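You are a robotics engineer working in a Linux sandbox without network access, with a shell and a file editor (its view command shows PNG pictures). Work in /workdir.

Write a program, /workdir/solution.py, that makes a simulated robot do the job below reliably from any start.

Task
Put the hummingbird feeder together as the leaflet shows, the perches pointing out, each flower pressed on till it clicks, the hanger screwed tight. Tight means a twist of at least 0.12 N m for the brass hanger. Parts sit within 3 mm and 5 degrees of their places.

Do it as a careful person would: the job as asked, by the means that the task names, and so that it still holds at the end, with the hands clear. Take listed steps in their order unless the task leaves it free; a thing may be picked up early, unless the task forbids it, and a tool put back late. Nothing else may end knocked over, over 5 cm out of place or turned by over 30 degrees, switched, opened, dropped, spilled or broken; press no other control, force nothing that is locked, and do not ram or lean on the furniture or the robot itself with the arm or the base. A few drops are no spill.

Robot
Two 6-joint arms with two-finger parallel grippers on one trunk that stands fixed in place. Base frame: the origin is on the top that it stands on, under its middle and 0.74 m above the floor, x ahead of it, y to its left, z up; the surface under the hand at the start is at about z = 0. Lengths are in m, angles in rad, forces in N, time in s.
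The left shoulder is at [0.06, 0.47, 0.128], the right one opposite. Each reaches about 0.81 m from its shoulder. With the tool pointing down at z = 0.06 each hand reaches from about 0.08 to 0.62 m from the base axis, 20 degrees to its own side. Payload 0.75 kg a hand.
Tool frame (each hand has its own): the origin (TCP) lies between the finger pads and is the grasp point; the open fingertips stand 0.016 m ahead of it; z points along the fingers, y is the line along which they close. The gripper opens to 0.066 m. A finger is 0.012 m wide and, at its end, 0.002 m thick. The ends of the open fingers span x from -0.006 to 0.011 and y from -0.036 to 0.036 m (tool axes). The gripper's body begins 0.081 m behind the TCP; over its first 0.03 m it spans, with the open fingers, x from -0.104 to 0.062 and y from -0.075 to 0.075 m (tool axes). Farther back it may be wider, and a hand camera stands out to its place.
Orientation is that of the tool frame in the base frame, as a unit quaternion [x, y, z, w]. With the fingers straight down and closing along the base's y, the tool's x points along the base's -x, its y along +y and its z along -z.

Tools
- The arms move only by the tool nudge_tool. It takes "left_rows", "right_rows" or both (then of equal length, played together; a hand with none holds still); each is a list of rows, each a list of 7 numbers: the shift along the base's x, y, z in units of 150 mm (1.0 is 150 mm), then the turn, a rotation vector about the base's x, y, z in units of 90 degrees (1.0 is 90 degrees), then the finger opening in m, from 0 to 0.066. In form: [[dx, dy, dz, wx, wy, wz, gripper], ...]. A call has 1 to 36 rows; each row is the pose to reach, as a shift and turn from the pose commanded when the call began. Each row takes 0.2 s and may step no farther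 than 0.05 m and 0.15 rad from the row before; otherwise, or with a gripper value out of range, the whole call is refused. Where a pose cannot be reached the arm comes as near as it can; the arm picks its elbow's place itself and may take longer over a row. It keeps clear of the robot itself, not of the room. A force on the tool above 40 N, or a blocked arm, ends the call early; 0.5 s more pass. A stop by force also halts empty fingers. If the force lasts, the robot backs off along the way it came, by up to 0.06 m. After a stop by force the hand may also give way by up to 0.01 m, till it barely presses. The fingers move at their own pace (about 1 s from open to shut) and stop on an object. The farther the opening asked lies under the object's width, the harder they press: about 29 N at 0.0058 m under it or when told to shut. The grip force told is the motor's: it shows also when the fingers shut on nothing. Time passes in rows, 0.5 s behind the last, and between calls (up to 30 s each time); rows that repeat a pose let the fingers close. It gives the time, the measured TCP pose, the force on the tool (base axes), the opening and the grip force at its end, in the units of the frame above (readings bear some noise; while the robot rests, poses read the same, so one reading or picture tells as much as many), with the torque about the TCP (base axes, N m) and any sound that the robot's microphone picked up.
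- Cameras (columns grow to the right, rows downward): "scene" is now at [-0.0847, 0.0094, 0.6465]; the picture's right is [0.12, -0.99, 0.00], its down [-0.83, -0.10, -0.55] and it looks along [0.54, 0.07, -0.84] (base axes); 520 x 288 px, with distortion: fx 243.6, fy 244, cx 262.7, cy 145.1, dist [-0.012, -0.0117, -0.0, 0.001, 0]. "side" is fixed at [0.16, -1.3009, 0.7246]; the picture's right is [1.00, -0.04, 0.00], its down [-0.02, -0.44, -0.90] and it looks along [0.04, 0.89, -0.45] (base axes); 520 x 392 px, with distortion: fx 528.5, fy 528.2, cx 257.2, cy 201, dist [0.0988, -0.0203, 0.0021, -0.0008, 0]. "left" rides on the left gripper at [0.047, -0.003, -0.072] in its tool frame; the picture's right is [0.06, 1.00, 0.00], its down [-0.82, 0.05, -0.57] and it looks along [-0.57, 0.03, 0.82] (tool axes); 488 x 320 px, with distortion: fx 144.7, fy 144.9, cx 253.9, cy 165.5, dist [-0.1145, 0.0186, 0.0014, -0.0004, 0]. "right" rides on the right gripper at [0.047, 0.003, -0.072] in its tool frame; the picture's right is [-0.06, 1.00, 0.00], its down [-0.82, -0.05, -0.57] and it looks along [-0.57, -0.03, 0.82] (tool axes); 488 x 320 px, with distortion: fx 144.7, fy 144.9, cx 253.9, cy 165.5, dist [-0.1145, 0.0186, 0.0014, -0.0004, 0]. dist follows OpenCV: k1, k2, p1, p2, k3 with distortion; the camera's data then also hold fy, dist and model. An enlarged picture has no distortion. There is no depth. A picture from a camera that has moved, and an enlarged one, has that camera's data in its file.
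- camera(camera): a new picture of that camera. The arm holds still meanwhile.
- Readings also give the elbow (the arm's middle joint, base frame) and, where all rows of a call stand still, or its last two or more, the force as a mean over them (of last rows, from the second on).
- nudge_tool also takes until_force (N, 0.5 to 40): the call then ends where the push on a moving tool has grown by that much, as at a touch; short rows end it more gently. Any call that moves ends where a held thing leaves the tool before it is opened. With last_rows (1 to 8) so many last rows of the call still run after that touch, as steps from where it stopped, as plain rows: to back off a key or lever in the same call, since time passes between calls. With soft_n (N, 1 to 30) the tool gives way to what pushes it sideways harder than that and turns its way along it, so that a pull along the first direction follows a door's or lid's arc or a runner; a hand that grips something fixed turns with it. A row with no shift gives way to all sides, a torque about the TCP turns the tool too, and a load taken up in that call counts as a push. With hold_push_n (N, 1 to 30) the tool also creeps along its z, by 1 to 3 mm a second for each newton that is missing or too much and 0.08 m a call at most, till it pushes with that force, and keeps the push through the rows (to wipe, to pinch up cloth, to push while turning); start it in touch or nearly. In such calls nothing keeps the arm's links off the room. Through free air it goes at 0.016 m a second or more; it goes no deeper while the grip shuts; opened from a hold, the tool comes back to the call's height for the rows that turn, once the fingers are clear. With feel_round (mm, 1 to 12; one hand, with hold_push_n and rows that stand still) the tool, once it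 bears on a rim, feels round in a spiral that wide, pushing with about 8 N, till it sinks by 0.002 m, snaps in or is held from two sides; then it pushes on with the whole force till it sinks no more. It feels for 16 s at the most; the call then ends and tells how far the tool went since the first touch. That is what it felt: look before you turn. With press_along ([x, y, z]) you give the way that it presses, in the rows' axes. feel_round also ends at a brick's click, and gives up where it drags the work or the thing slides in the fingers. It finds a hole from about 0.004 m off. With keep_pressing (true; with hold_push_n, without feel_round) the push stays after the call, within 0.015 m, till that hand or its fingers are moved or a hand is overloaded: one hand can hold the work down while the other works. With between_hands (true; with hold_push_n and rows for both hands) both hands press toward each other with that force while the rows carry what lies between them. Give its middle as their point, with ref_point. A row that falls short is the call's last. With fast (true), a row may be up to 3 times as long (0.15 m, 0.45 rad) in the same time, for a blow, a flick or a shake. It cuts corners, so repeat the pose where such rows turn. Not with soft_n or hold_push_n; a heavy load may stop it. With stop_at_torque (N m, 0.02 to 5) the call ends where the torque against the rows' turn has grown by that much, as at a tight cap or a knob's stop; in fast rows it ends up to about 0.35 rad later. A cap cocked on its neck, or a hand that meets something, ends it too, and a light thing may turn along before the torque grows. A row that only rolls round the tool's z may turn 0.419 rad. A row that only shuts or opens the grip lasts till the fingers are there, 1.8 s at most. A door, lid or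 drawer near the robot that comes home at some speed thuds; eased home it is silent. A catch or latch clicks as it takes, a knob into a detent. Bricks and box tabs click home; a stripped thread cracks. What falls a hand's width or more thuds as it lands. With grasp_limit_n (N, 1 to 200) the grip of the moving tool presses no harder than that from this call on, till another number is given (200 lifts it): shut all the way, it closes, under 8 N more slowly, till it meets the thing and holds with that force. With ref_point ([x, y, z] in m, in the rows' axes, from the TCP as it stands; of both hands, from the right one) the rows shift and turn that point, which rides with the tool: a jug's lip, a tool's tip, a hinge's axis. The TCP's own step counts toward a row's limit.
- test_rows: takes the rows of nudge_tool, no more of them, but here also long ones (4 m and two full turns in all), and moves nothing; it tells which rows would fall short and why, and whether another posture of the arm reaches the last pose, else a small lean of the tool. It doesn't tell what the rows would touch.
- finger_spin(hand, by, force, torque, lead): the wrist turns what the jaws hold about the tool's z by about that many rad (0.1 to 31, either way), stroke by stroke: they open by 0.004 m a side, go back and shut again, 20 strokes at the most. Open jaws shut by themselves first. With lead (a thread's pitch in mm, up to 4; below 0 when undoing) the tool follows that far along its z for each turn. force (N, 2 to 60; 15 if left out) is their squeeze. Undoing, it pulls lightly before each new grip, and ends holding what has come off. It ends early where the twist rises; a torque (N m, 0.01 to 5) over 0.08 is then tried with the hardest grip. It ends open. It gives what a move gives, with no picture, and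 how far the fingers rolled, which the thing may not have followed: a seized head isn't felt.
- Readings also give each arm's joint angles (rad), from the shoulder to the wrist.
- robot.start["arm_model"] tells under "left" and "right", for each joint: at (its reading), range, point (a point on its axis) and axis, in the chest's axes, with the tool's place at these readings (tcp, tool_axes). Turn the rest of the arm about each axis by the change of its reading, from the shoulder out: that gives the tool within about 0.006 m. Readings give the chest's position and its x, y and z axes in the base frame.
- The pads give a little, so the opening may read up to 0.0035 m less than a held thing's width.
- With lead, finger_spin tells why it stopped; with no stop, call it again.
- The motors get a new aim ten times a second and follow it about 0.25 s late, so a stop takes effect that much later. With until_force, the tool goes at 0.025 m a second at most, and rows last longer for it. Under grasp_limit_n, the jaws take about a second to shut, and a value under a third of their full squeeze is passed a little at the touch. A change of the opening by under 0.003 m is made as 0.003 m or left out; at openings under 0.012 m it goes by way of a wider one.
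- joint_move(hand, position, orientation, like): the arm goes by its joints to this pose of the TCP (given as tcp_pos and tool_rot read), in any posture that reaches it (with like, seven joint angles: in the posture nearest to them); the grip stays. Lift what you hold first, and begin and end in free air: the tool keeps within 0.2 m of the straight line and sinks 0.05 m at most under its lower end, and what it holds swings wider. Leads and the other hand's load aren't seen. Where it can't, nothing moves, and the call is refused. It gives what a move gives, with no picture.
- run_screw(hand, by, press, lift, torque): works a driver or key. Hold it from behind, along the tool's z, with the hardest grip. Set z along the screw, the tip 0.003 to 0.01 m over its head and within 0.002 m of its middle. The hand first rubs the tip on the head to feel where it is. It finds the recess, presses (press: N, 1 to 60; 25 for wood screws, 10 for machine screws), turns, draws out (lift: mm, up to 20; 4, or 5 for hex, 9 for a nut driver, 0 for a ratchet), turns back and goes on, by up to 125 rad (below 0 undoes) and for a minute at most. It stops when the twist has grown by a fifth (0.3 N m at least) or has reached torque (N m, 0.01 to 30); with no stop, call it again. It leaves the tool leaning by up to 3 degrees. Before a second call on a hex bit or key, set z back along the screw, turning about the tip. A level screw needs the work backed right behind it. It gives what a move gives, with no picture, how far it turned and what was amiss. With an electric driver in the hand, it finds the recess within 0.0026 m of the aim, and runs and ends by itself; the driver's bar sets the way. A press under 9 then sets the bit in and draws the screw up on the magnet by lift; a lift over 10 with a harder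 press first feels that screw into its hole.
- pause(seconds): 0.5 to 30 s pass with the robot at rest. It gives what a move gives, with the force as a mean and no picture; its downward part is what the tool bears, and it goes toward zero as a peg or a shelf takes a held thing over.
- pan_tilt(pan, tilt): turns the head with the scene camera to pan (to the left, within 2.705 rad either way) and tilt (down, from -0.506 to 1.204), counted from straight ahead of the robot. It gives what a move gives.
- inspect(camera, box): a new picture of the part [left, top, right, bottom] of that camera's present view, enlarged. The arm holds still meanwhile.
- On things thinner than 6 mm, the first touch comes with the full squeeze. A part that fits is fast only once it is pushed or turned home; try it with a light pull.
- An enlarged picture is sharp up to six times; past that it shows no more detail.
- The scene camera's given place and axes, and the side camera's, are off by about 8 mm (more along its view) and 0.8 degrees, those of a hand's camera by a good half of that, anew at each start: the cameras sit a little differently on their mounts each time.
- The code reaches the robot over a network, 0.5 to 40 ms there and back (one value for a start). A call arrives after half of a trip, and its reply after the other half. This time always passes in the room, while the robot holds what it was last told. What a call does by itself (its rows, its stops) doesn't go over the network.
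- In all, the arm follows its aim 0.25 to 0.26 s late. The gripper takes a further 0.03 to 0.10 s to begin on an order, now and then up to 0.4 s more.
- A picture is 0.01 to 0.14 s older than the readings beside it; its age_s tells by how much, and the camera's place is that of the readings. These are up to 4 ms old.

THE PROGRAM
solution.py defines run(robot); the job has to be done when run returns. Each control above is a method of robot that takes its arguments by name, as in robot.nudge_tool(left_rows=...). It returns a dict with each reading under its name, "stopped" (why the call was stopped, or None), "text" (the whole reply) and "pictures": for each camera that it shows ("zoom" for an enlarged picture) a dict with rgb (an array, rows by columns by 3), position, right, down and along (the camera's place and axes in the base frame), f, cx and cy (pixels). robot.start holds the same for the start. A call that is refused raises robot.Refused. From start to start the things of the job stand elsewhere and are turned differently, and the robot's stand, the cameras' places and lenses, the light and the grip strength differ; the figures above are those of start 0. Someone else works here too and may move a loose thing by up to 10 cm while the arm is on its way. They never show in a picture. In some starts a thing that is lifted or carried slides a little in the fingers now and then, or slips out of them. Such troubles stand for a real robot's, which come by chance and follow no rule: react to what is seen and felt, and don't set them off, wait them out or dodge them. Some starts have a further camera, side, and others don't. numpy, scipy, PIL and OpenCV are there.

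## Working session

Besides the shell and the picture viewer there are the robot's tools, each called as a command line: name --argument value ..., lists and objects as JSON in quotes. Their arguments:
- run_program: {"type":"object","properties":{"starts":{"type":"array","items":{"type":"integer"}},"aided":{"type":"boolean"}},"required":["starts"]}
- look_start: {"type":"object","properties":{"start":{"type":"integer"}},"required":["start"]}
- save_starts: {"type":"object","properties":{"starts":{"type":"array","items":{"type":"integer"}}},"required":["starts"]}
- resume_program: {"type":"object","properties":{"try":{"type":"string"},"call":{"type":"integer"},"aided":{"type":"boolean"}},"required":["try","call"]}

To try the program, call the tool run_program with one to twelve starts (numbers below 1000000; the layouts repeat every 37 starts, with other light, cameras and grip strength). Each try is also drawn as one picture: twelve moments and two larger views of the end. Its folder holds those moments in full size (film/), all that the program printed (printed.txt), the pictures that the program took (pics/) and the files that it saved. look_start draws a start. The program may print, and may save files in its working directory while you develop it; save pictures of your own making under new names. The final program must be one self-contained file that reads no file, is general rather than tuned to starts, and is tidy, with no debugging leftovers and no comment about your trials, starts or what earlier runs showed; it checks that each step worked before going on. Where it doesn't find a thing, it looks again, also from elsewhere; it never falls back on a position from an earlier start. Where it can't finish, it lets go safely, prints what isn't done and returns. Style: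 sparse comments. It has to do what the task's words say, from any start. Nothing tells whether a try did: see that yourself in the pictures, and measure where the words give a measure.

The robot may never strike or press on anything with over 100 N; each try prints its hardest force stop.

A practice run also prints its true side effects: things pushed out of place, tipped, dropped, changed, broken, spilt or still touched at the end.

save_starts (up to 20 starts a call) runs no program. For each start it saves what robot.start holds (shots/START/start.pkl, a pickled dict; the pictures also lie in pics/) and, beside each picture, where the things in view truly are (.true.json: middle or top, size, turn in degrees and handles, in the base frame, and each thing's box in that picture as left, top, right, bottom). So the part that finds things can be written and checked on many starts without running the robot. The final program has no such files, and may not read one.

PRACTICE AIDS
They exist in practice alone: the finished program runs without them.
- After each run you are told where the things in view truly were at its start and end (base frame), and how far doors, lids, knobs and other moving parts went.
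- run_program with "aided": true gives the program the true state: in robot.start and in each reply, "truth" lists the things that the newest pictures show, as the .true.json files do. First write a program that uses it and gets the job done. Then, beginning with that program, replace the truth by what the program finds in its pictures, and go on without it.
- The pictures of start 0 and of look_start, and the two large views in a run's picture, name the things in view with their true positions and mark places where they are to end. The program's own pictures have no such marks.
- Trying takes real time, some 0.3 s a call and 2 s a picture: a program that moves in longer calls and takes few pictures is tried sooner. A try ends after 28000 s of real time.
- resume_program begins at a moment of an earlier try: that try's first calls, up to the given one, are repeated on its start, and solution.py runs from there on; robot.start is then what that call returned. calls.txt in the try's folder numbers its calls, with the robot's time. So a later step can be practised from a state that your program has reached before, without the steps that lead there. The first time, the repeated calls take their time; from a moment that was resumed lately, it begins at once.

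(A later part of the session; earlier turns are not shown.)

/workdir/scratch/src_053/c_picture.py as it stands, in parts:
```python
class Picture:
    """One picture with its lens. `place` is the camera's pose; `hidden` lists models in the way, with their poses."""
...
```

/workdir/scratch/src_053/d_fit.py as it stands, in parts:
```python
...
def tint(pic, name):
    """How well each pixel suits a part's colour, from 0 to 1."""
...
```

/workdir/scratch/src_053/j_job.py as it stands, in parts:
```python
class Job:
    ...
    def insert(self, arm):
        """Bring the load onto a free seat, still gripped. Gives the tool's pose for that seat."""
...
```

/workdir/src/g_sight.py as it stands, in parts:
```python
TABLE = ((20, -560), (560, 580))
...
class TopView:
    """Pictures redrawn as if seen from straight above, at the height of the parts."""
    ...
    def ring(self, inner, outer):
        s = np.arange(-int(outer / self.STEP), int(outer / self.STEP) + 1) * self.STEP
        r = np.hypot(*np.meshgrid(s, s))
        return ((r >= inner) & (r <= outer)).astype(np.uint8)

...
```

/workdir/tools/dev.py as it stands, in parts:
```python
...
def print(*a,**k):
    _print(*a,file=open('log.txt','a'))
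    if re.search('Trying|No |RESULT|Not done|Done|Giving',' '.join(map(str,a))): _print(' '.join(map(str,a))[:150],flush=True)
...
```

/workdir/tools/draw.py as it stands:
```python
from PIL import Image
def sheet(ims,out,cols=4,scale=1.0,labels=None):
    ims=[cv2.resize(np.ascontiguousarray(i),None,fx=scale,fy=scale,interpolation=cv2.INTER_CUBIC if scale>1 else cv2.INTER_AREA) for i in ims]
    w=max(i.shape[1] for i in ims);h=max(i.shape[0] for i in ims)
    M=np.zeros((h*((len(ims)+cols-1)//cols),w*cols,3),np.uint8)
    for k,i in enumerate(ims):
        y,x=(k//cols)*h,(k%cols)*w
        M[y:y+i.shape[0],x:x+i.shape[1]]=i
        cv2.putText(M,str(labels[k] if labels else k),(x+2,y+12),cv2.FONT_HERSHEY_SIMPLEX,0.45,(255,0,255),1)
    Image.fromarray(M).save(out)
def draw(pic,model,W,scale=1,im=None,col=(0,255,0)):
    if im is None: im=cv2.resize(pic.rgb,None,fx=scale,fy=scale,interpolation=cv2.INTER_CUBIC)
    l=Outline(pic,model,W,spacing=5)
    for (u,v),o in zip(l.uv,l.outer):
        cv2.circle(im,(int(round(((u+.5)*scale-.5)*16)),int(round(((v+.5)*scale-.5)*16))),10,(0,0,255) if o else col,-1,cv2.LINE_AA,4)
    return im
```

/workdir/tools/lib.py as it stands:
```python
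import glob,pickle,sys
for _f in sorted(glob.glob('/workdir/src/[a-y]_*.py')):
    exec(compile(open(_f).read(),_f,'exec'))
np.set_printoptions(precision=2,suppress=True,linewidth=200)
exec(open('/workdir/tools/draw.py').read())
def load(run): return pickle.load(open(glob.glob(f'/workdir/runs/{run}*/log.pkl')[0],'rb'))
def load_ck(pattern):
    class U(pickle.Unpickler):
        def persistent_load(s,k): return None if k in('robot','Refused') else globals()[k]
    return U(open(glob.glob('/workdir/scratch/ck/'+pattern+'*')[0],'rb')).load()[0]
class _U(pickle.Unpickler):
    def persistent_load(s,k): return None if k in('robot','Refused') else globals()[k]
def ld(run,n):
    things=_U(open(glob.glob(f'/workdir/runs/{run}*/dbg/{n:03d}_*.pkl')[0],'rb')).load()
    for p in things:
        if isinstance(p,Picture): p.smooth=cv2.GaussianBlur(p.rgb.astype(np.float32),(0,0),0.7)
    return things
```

View /workdir/runs/053_start33/film.png

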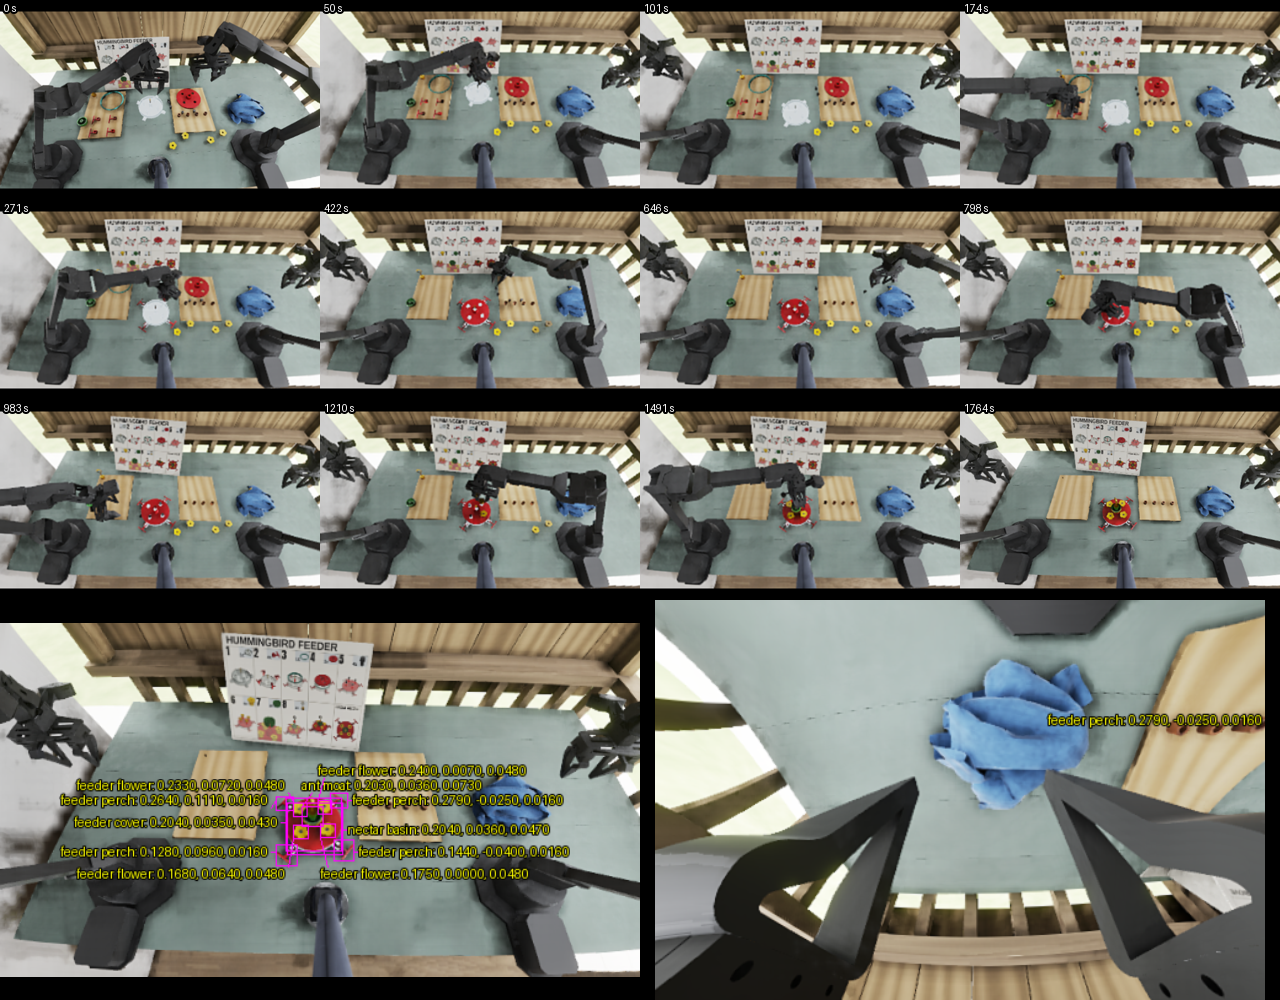

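```bash
cd /workdir && for k in 31 32 33 34 35 36; do ls runs/053_start$k/pics | wc -l; ls runs/053_start$k/pics | tail -4; done; head -30 runs/053_start31/calls.txt; ls runs/053_start31/pics | head -20
```

```text
408
993_zoom.json
993_zoom.png
995_zoom.json
995_zoom.png
404
990_zoom.json
990_zoom.png
996_zoom.json
996_zoom.png
742
982_zoom.json
982_zoom.png
988_zoom.json
988_zoom.png
682
992_zoom.json
992_zoom.png
994_zoom.json
994_zoom.png
418
990_zoom.json
990_zoom.png
992_zoom.json
992_zoom.png
402
995_zoom.json
995_zoom.png
999_zoom.json
999_zoom.png
1 0.8 s joint_move
2 1.5 s joint_move
3 5.7 s nudge_tool
4 8.3 s nudge_tool
5 9.4 s pan_tilt
6 9.4 s camera
7 9.4 s inspect
8 9.5 s inspect
9 9.5 s inspect
10 9.5 s inspect
11 9.7 s inspect
12 13.3 s nudge_tool
13 13.3 s inspect
14 15.2 s nudge_tool
15 15.2 s inspect
16 18.6 s nudge_tool
17 18.6 s inspect
18 21.6 s nudge_tool
19 21.6 s inspect
20 24.3 s nudge_tool
21 24.4 s inspect
22 28.1 s nudge_tool
23 28.1 s inspect
24 31.0 s nudge_tool
25 31.0 s inspect
26 32.6 s nudge_tool
27 33.6 s nudge_tool
28 34.5 s nudge_tool
29 35.4 s nudge_tool
30 36.4 s nudge_tool
000_left.json
000_left.png
000_right.json
000_right.png
000_scene.json
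000_scene.png
000_side.json
000_side.png
007_scene.json
007_scene.png
008_zoom.json
008_zoom.png
009_zoom.json
009_zoom.png
010_zoom.json
010_zoom.png
011_zoom.json
011_zoom.png
012_zoom.json
012_zoom.png
```

```bash
cd /workdir && cat > scratch/endview.py <<'EOF'
import sys,glob,os,json,re
import numpy as np, cv2
# last picture taken during tightening (close to the basin axis), and the last scene frame
rows=[]
for run in sys.argv[1:]:
    d=glob.glob(f'/workdir/runs/{run}')[0]
    fs=sorted(glob.glob(d+'/pics/*_zoom.png'),key=lambda f:int(os.path.basename(f).split('_')[0]))
    calls=[l.split() for l in open(d+'/calls.txt')]
    # tightening = long runs of nudge calls between inspects; take the inspect before the last run >= 12
    ins=[int(c[0]) for c in calls if c[3]=='inspect']
    gaps=[(a,b) for a,b in zip(ins,ins[1:]) if b-a>=24]
    last=gaps[-1][1]
    idx=ins.index(last)
    pick=[fs[idx-1],fs[idx],fs[-3]]
    ims=[cv2.resize(cv2.imread(f),(366,240)) for f in pick]
    film=cv2.imread(sorted(glob.glob(d+'/film/*'))[-1])
    ims.append(cv2.resize(film[110:290,180:455],(366,240),interpolation=cv2.INTER_CUBIC))
    for im,f in zip(ims,pick+['end']): cv2.putText(im,run+' '+os.path.basename(f)[:5],(4,14),0,0.45,(255,255,255),1)
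    rows.append(np.hstack(ims))
cv2.imwrite('/workdir/scratch/a.png',np.vstack(rows))
EOF
python3 scratch/endview.py 053_start31 053_start32 053_start33 053_start34 053_start35 053_start36
```

```text
(no output)
```

View /workdir/scratch/a.png

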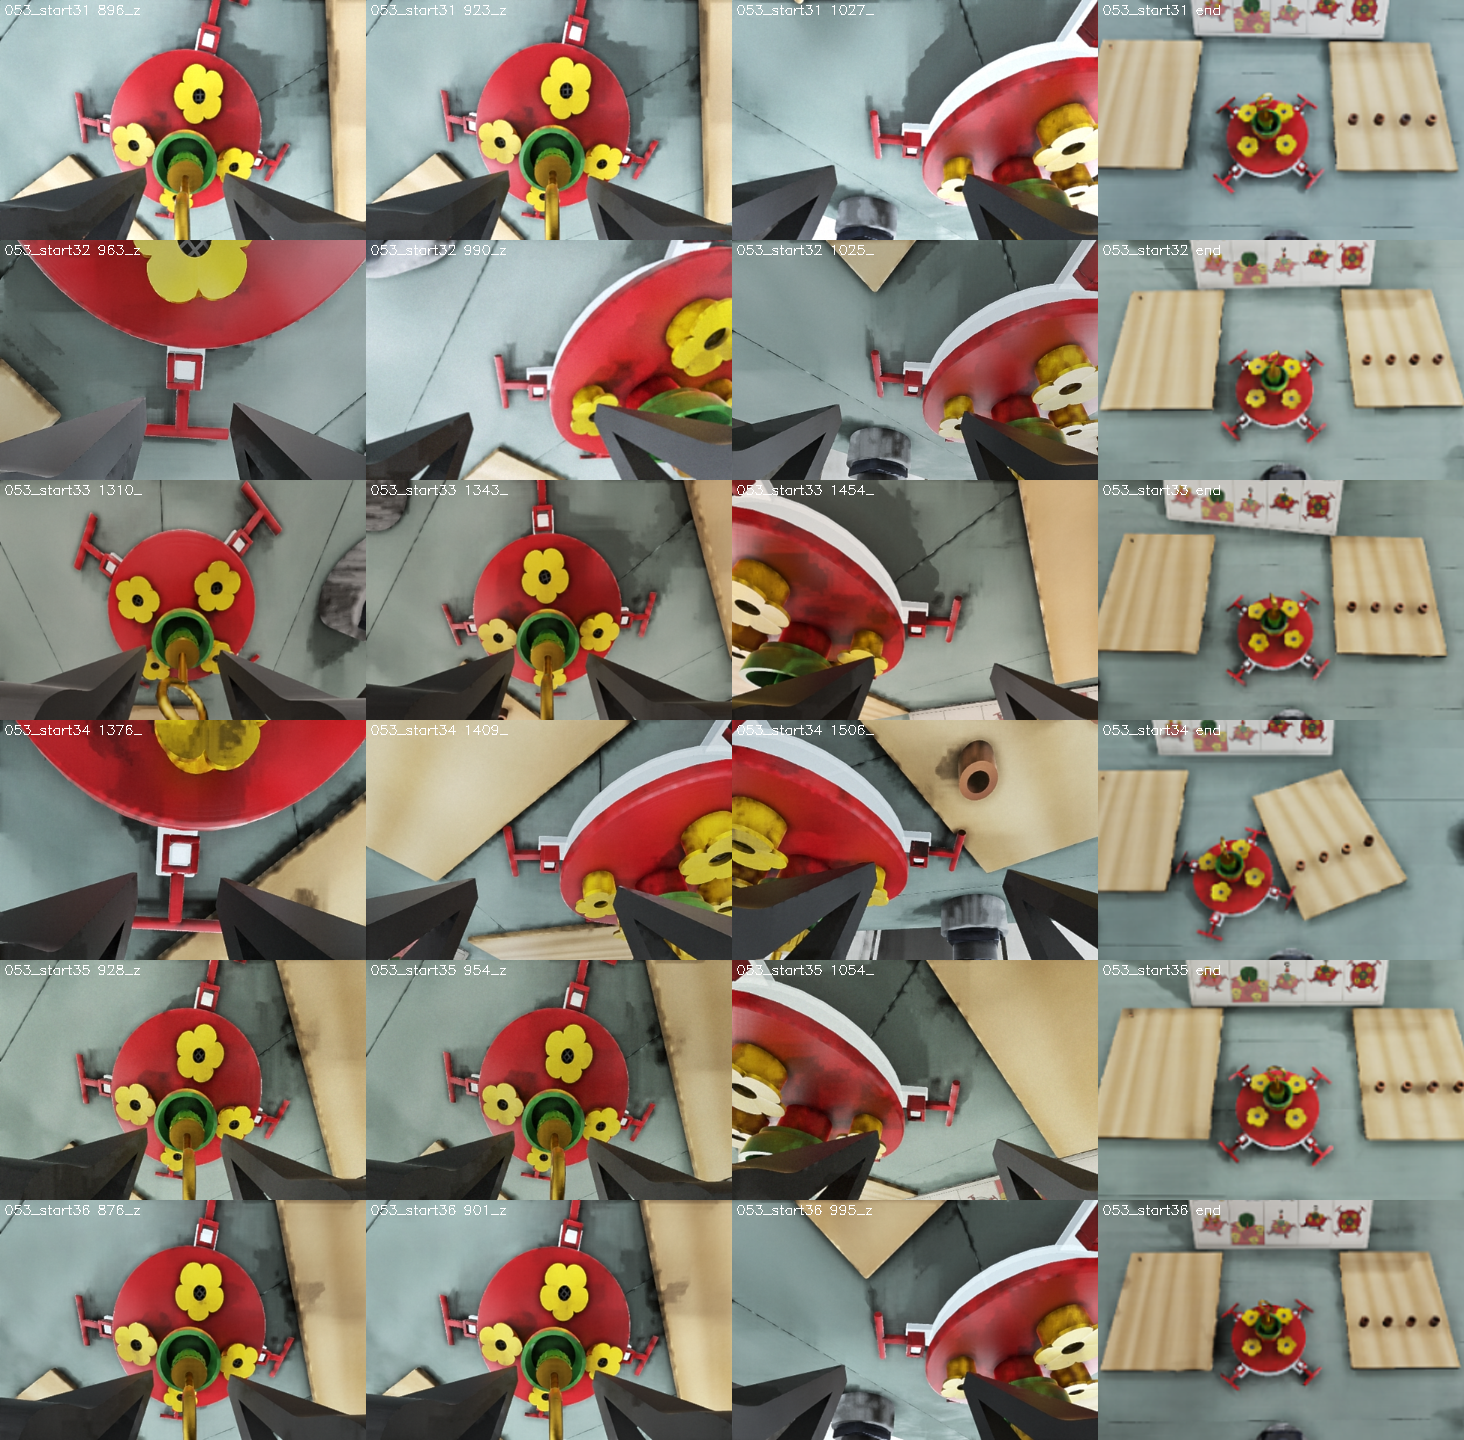

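View /workdir/runs/053_start34/film.png

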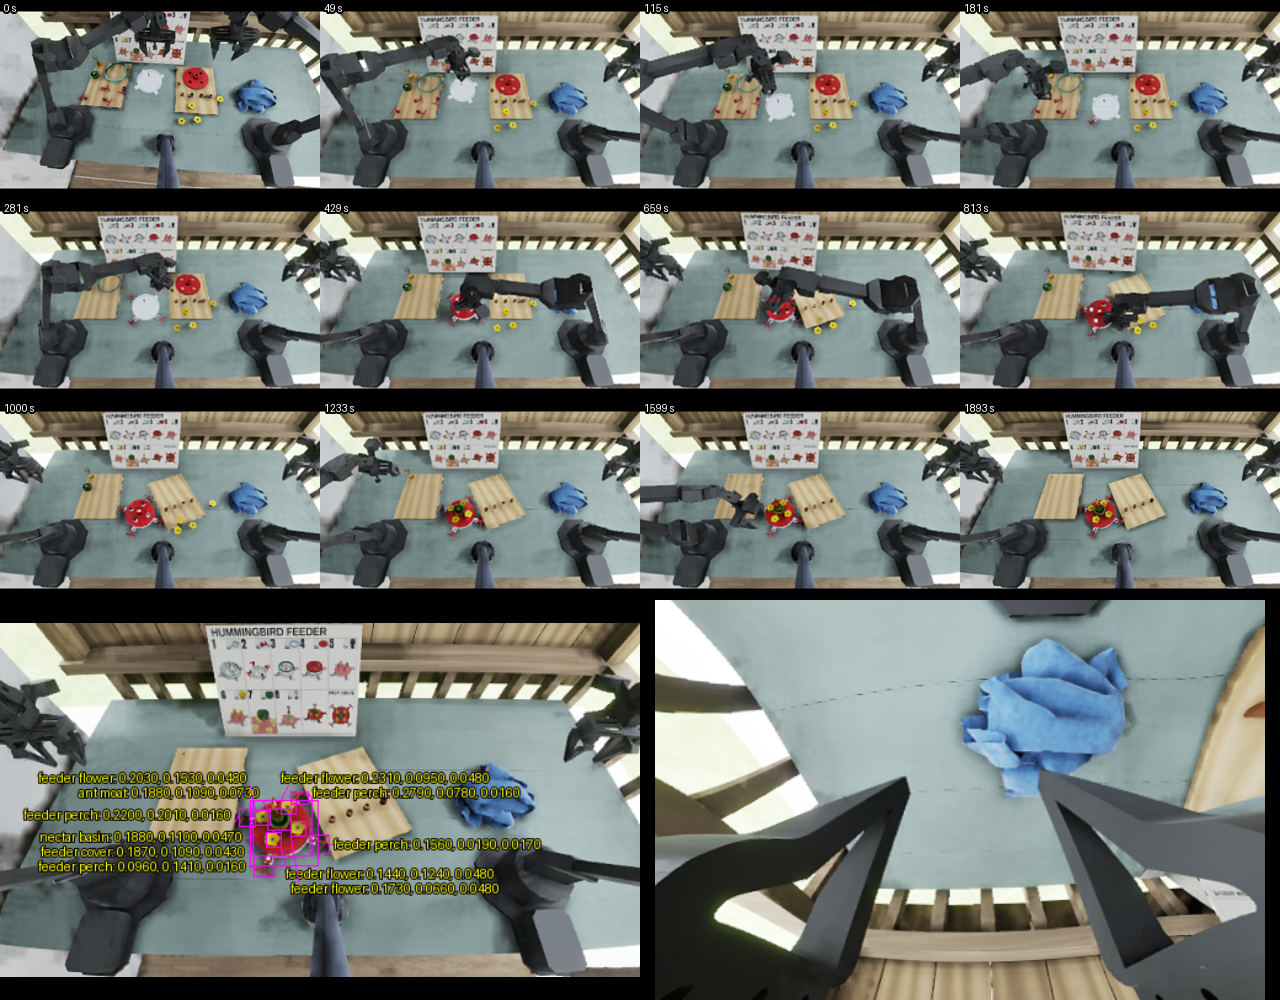

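```bash
cd /workdir && cat > scratch/strip.py <<'EOF'
import sys,glob,os
import numpy as np, cv2
run,t0,t1=sys.argv[1],float(sys.argv[2]),float(sys.argv[3]); cols=int(sys.argv[4]) if len(sys.argv)>4 else 6
d=glob.glob(f'/workdir/runs/{run}')[0]
fs=sorted(glob.glob(d+'/pics/*_zoom.png'),key=lambda f:int(os.path.basename(f).split('_')[0]))
calls=[l.split() for l in open(d+'/calls.txt')]
ins=[(int(c[0]),float(c[1])) for c in calls if c[3]=='inspect']
assert len(ins)==len(fs),(len(ins),len(fs))
w=1500//cols; h=w*2//3
ims=[]
for (n,t),f in zip(ins,fs):
    if t0<=t<=t1:
        im=cv2.resize(cv2.imread(f),(w,h),interpolation=cv2.INTER_AREA); cv2.putText(im,f'{n} {t:.0f}s {os.path.basename(f)[:-9]}',(3,13),0,0.45,(0,0,0),3); cv2.putText(im,f'{n} {t:.0f}s {os.path.basename(f)[:-9]}',(3,13),0,0.45,(255,255,255),1); ims.append(im)
while len(ims)%cols: ims.append(0*ims[0])
cv2.imwrite('/workdir/scratch/a.png',np.vstack([np.hstack(ims[k:k+cols]) for k in range(0,len(ims),cols)]))
print(len(ims))
EOF
python3 scratch/strip.py 053_start34 420 665 7
```

```text
63
```

View /workdir/scratch/a.png

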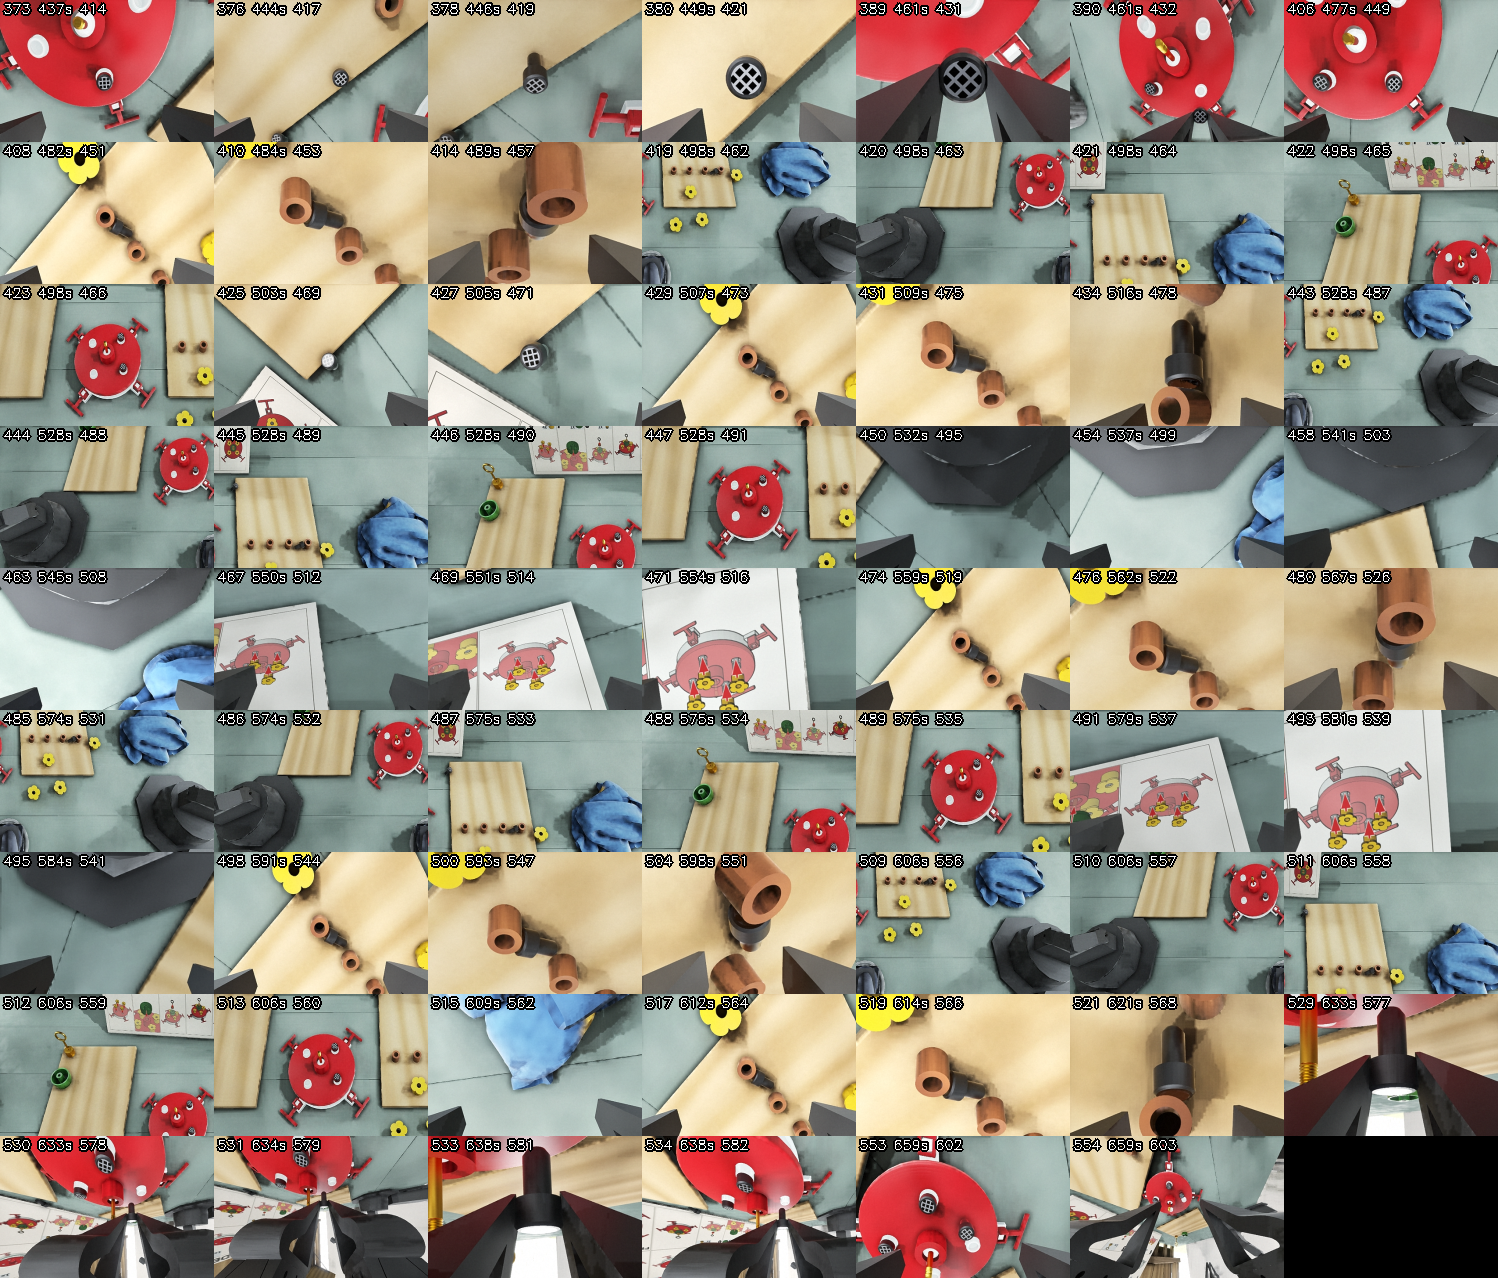

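```bash
cd /workdir && python3 scratch/strip.py 053_start34 620 700 3; sed -n 519,560p runs/053_start34/calls.txt | tr '\n' ';'; python3 - <<'EOF'
import json
for n in (568,577,578,579,581,582,602,603):
    j=json.load(open(f'/workdir/runs/053_start34/pics/{n}_zoom.json')); print(n,{k:j[k] for k in ('position','along','right')})
EOF
```

```text
21
519 614.0 s inspect;520 620.8 s nudge_tool;521 620.8 s inspect;522 622.2 s nudge_tool;523 622.9 s nudge_tool;524 623.6 s nudge_tool;525 625.0 s nudge_tool;526 625.9 s nudge_tool;527 627.2 s nudge_tool;528 632.9 s nudge_tool;529 632.9 s inspect;530 633.1 s inspect;531 633.5 s inspect;532 637.9 s nudge_tool;533 637.9 s inspect;534 638.1 s inspect;535 639.7 s nudge_tool;536 640.9 s nudge_tool;537 641.6 s nudge_tool;538 642.5 s nudge_tool;539 643.2 s nudge_tool;540 644.0 s nudge_tool;541 645.3 s nudge_tool;542 646.6 s nudge_tool;543 647.5 s nudge_tool;544 648.6 s nudge_tool;545 649.8 s nudge_tool;546 650.9 s nudge_tool;547 651.6 s nudge_tool;548 652.5 s nudge_tool;549 654.1 s nudge_tool;550 655.7 s nudge_tool;551 655.7 s test_rows;552 658.8 s nudge_tool;553 658.8 s inspect;554 659.4 s inspect;555 666.7 s nudge_tool;556 670.2 s nudge_tool;557 670.2 s inspect;558 672.8 s nudge_tool;559 672.8 s inspect;560 675.1 s nudge_tool;568 {'position': [0.2766, -0.2314, 0.1551], 'along': [0.0002, -0.072, -0.9974], 'right': [0.9733, 0.229, -0.0163]}
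577 {'position': [0.1491, 0.0401, 0.1149], 'along': [0.4915, 0.8611, -0.1301], 'right': [-0.8605, 0.5031, 0.0796]}
578 {'position': [0.1491, 0.0401, 0.1149], 'along': [0.4914, 0.8611, -0.13], 'right': [-0.8606, 0.5031, 0.0796]}
579 {'position': [0.1491, 0.0402, 0.1149], 'along': [0.4914, 0.8612, -0.1298], 'right': [-0.8606, 0.503, 0.0796]}
581 {'position': [0.1245, 0.0349, 0.1065], 'along': [0.5357, 0.8407, -0.0793], 'right': [-0.8381, 0.5408, 0.0714]}
582 {'position': [0.1245, 0.0348, 0.1066], 'along': [0.5355, 0.8408, -0.0791], 'right': [-0.8382, 0.5406, 0.0711]}
602 {'position': [0.1459, 0.0408, 0.2031], 'along': [0.3383, 0.624, -0.7045], 'right': [-0.8199, 0.5628, 0.1047]}
603 {'position': [0.1459, 0.0408, 0.2031], 'along': [0.3375, 0.6244, -0.7044], 'right': [-0.8204, 0.562, 0.1051]}
```

View /workdir/scratch/a.png

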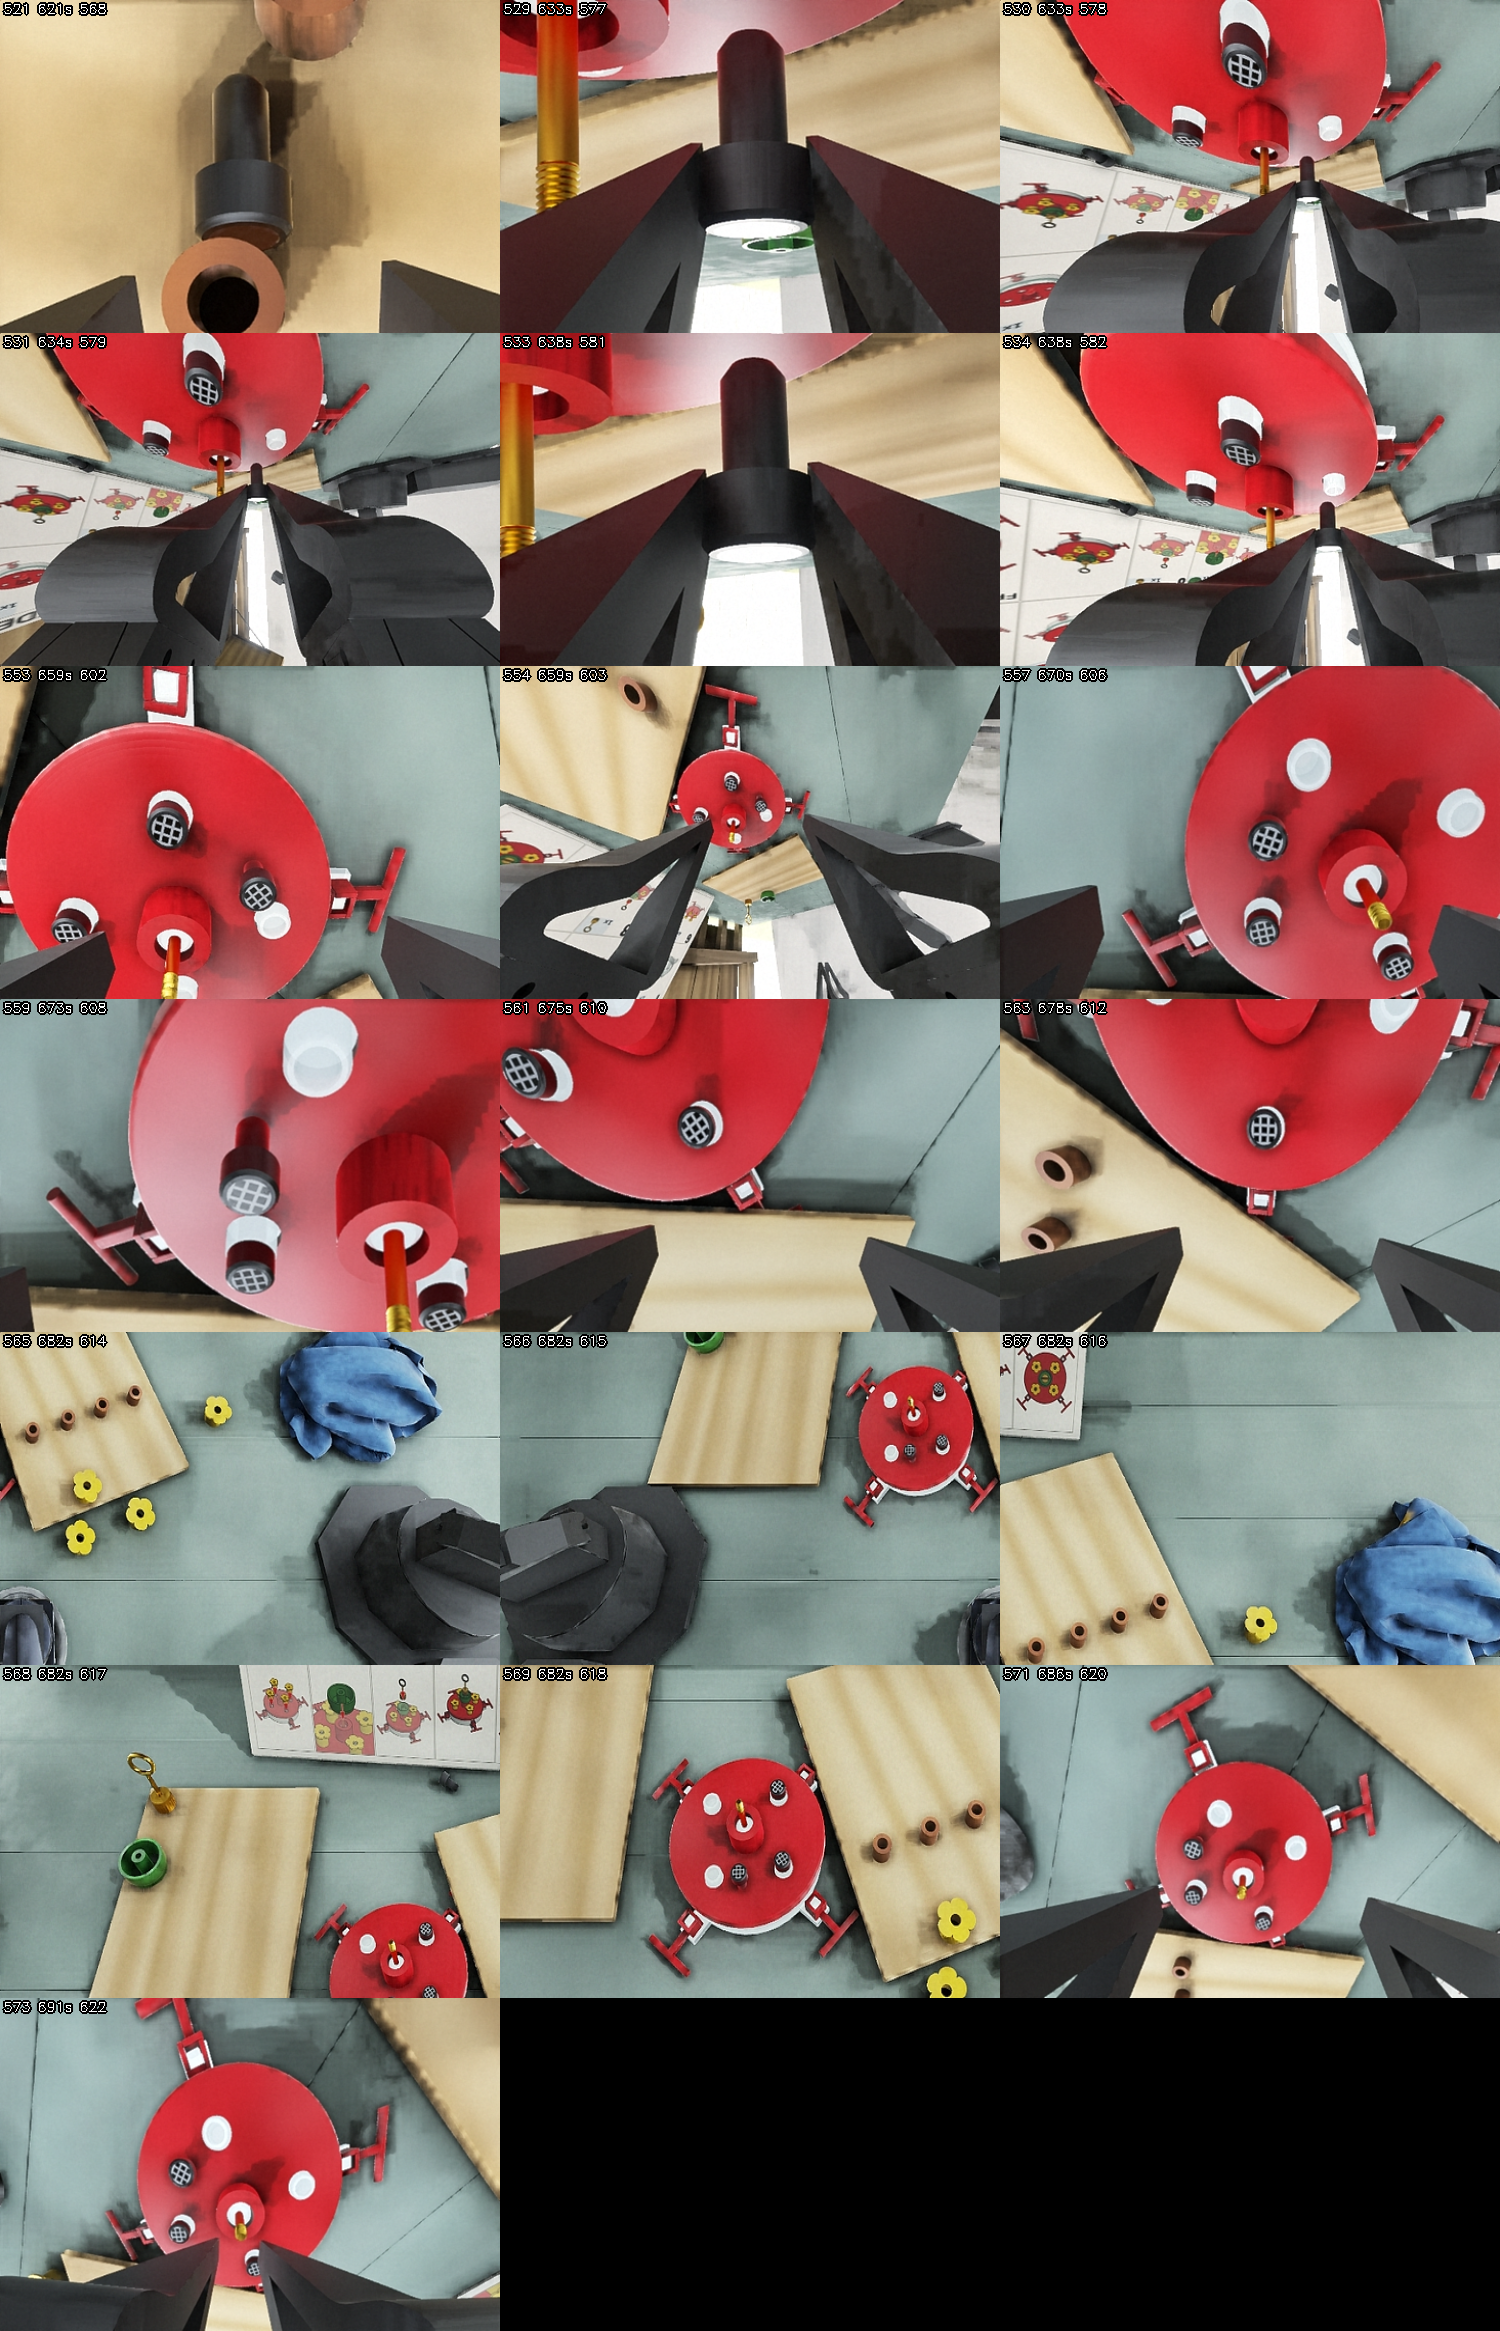

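```bash
cd /workdir && cat > scratch/t21.py <<'EOF'
import sys,json; sys.path.insert(0,'tools')
exec(open('tools/lib.py').read())
def pic(run,n):
    j=json.load(open(f'runs/{run}/pics/{n:03d}_zoom.json')); j['rgb']=cv2.imread(f'runs/{run}/pics/{n:03d}_zoom.png')[...,::-1].copy(); return Picture(j)
ims=[]
for ns in ((556,557,558,559),(614,615,616,617)):
    top=TopView([pic('053_start34',n) for n in ns],*TABLE,z=10)
    wood=cv2.morphologyEx((tint(top,'wood')>0.5).astype(np.uint8),cv2.MORPH_CLOSE,top.ring(0,14))
    wood=cv2.morphologyEx(wood,cv2.MORPH_OPEN,top.ring(0,30))
    for c in cv2.findContours(wood,cv2.RETR_EXTERNAL,cv2.CHAIN_APPROX_NONE)[0]:
        (u,v),(w,h),a=cv2.minAreaRect(c); print('x %.0f y %.0f size %.0f %.0f angle %.1f'%(v*1.5+20,u*1.5-560,w*1.5,h*1.5,a))
    ims.append(top.smooth[::-1,::-1,::-1].astype(np.uint8))
cv2.imwrite('scratch/a.png',np.vstack(ims))
EOF
python3 scratch/t21.py
```

```text
x 316 y 350 size 311 227 angle 89.6
x 312 y -163 size 318 242 angle 90.0
x 316 y 350 size 311 227 angle 89.6
x 287 y -72 size 328 230 angle 70.1
```

View /workdir/scratch/a.png

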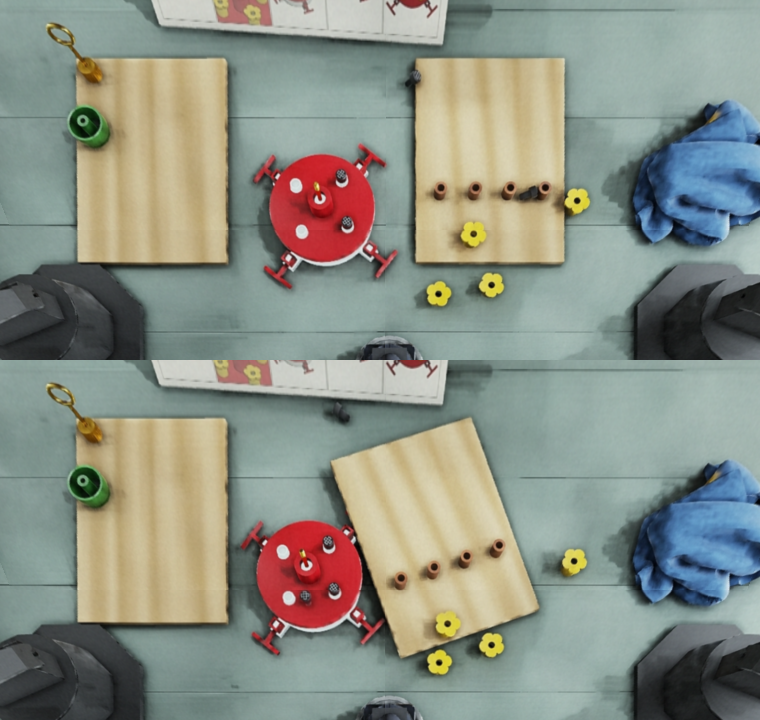

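```bash
cd /workdir && python3 scratch/strip.py 053_start33 380 760 9
```

```text
108
```

View /workdir/scratch/a.png

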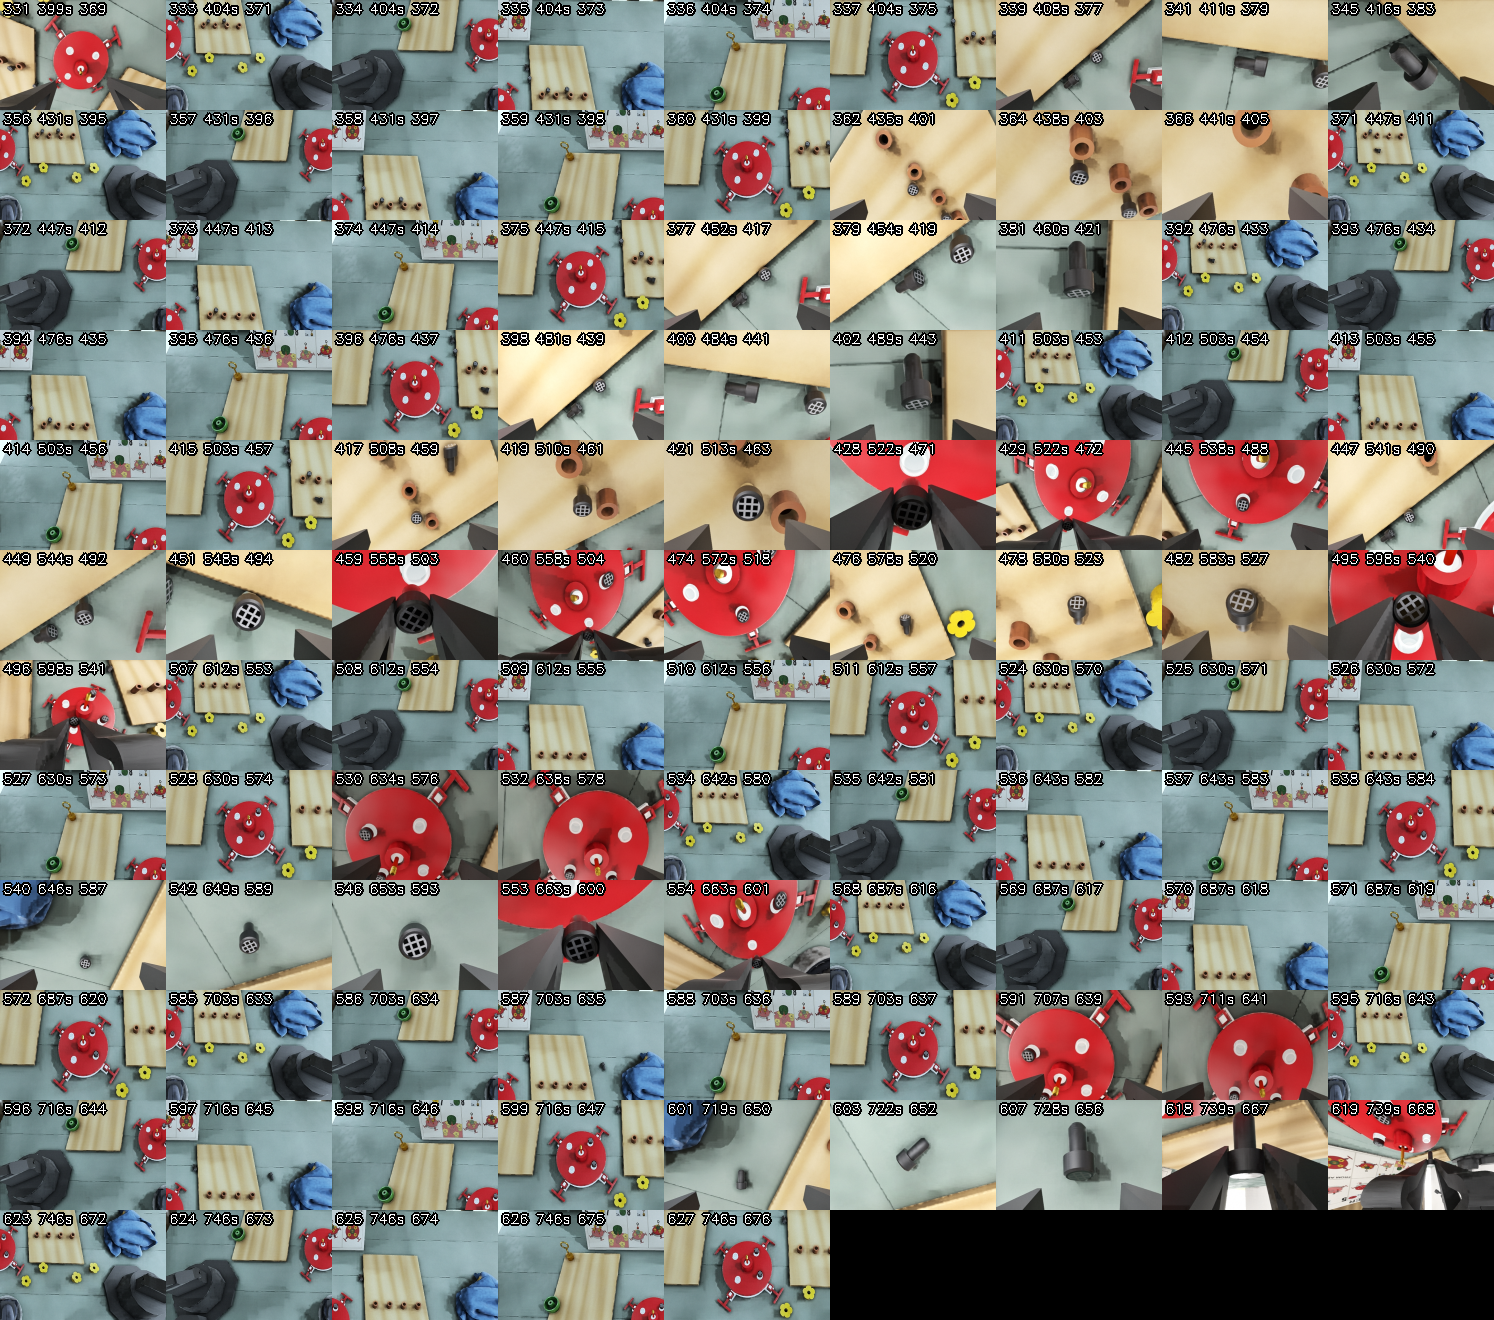

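```bash
cd /workdir && python3 scratch/strip.py 053_start33 747 1130 10
```

```text
100
```

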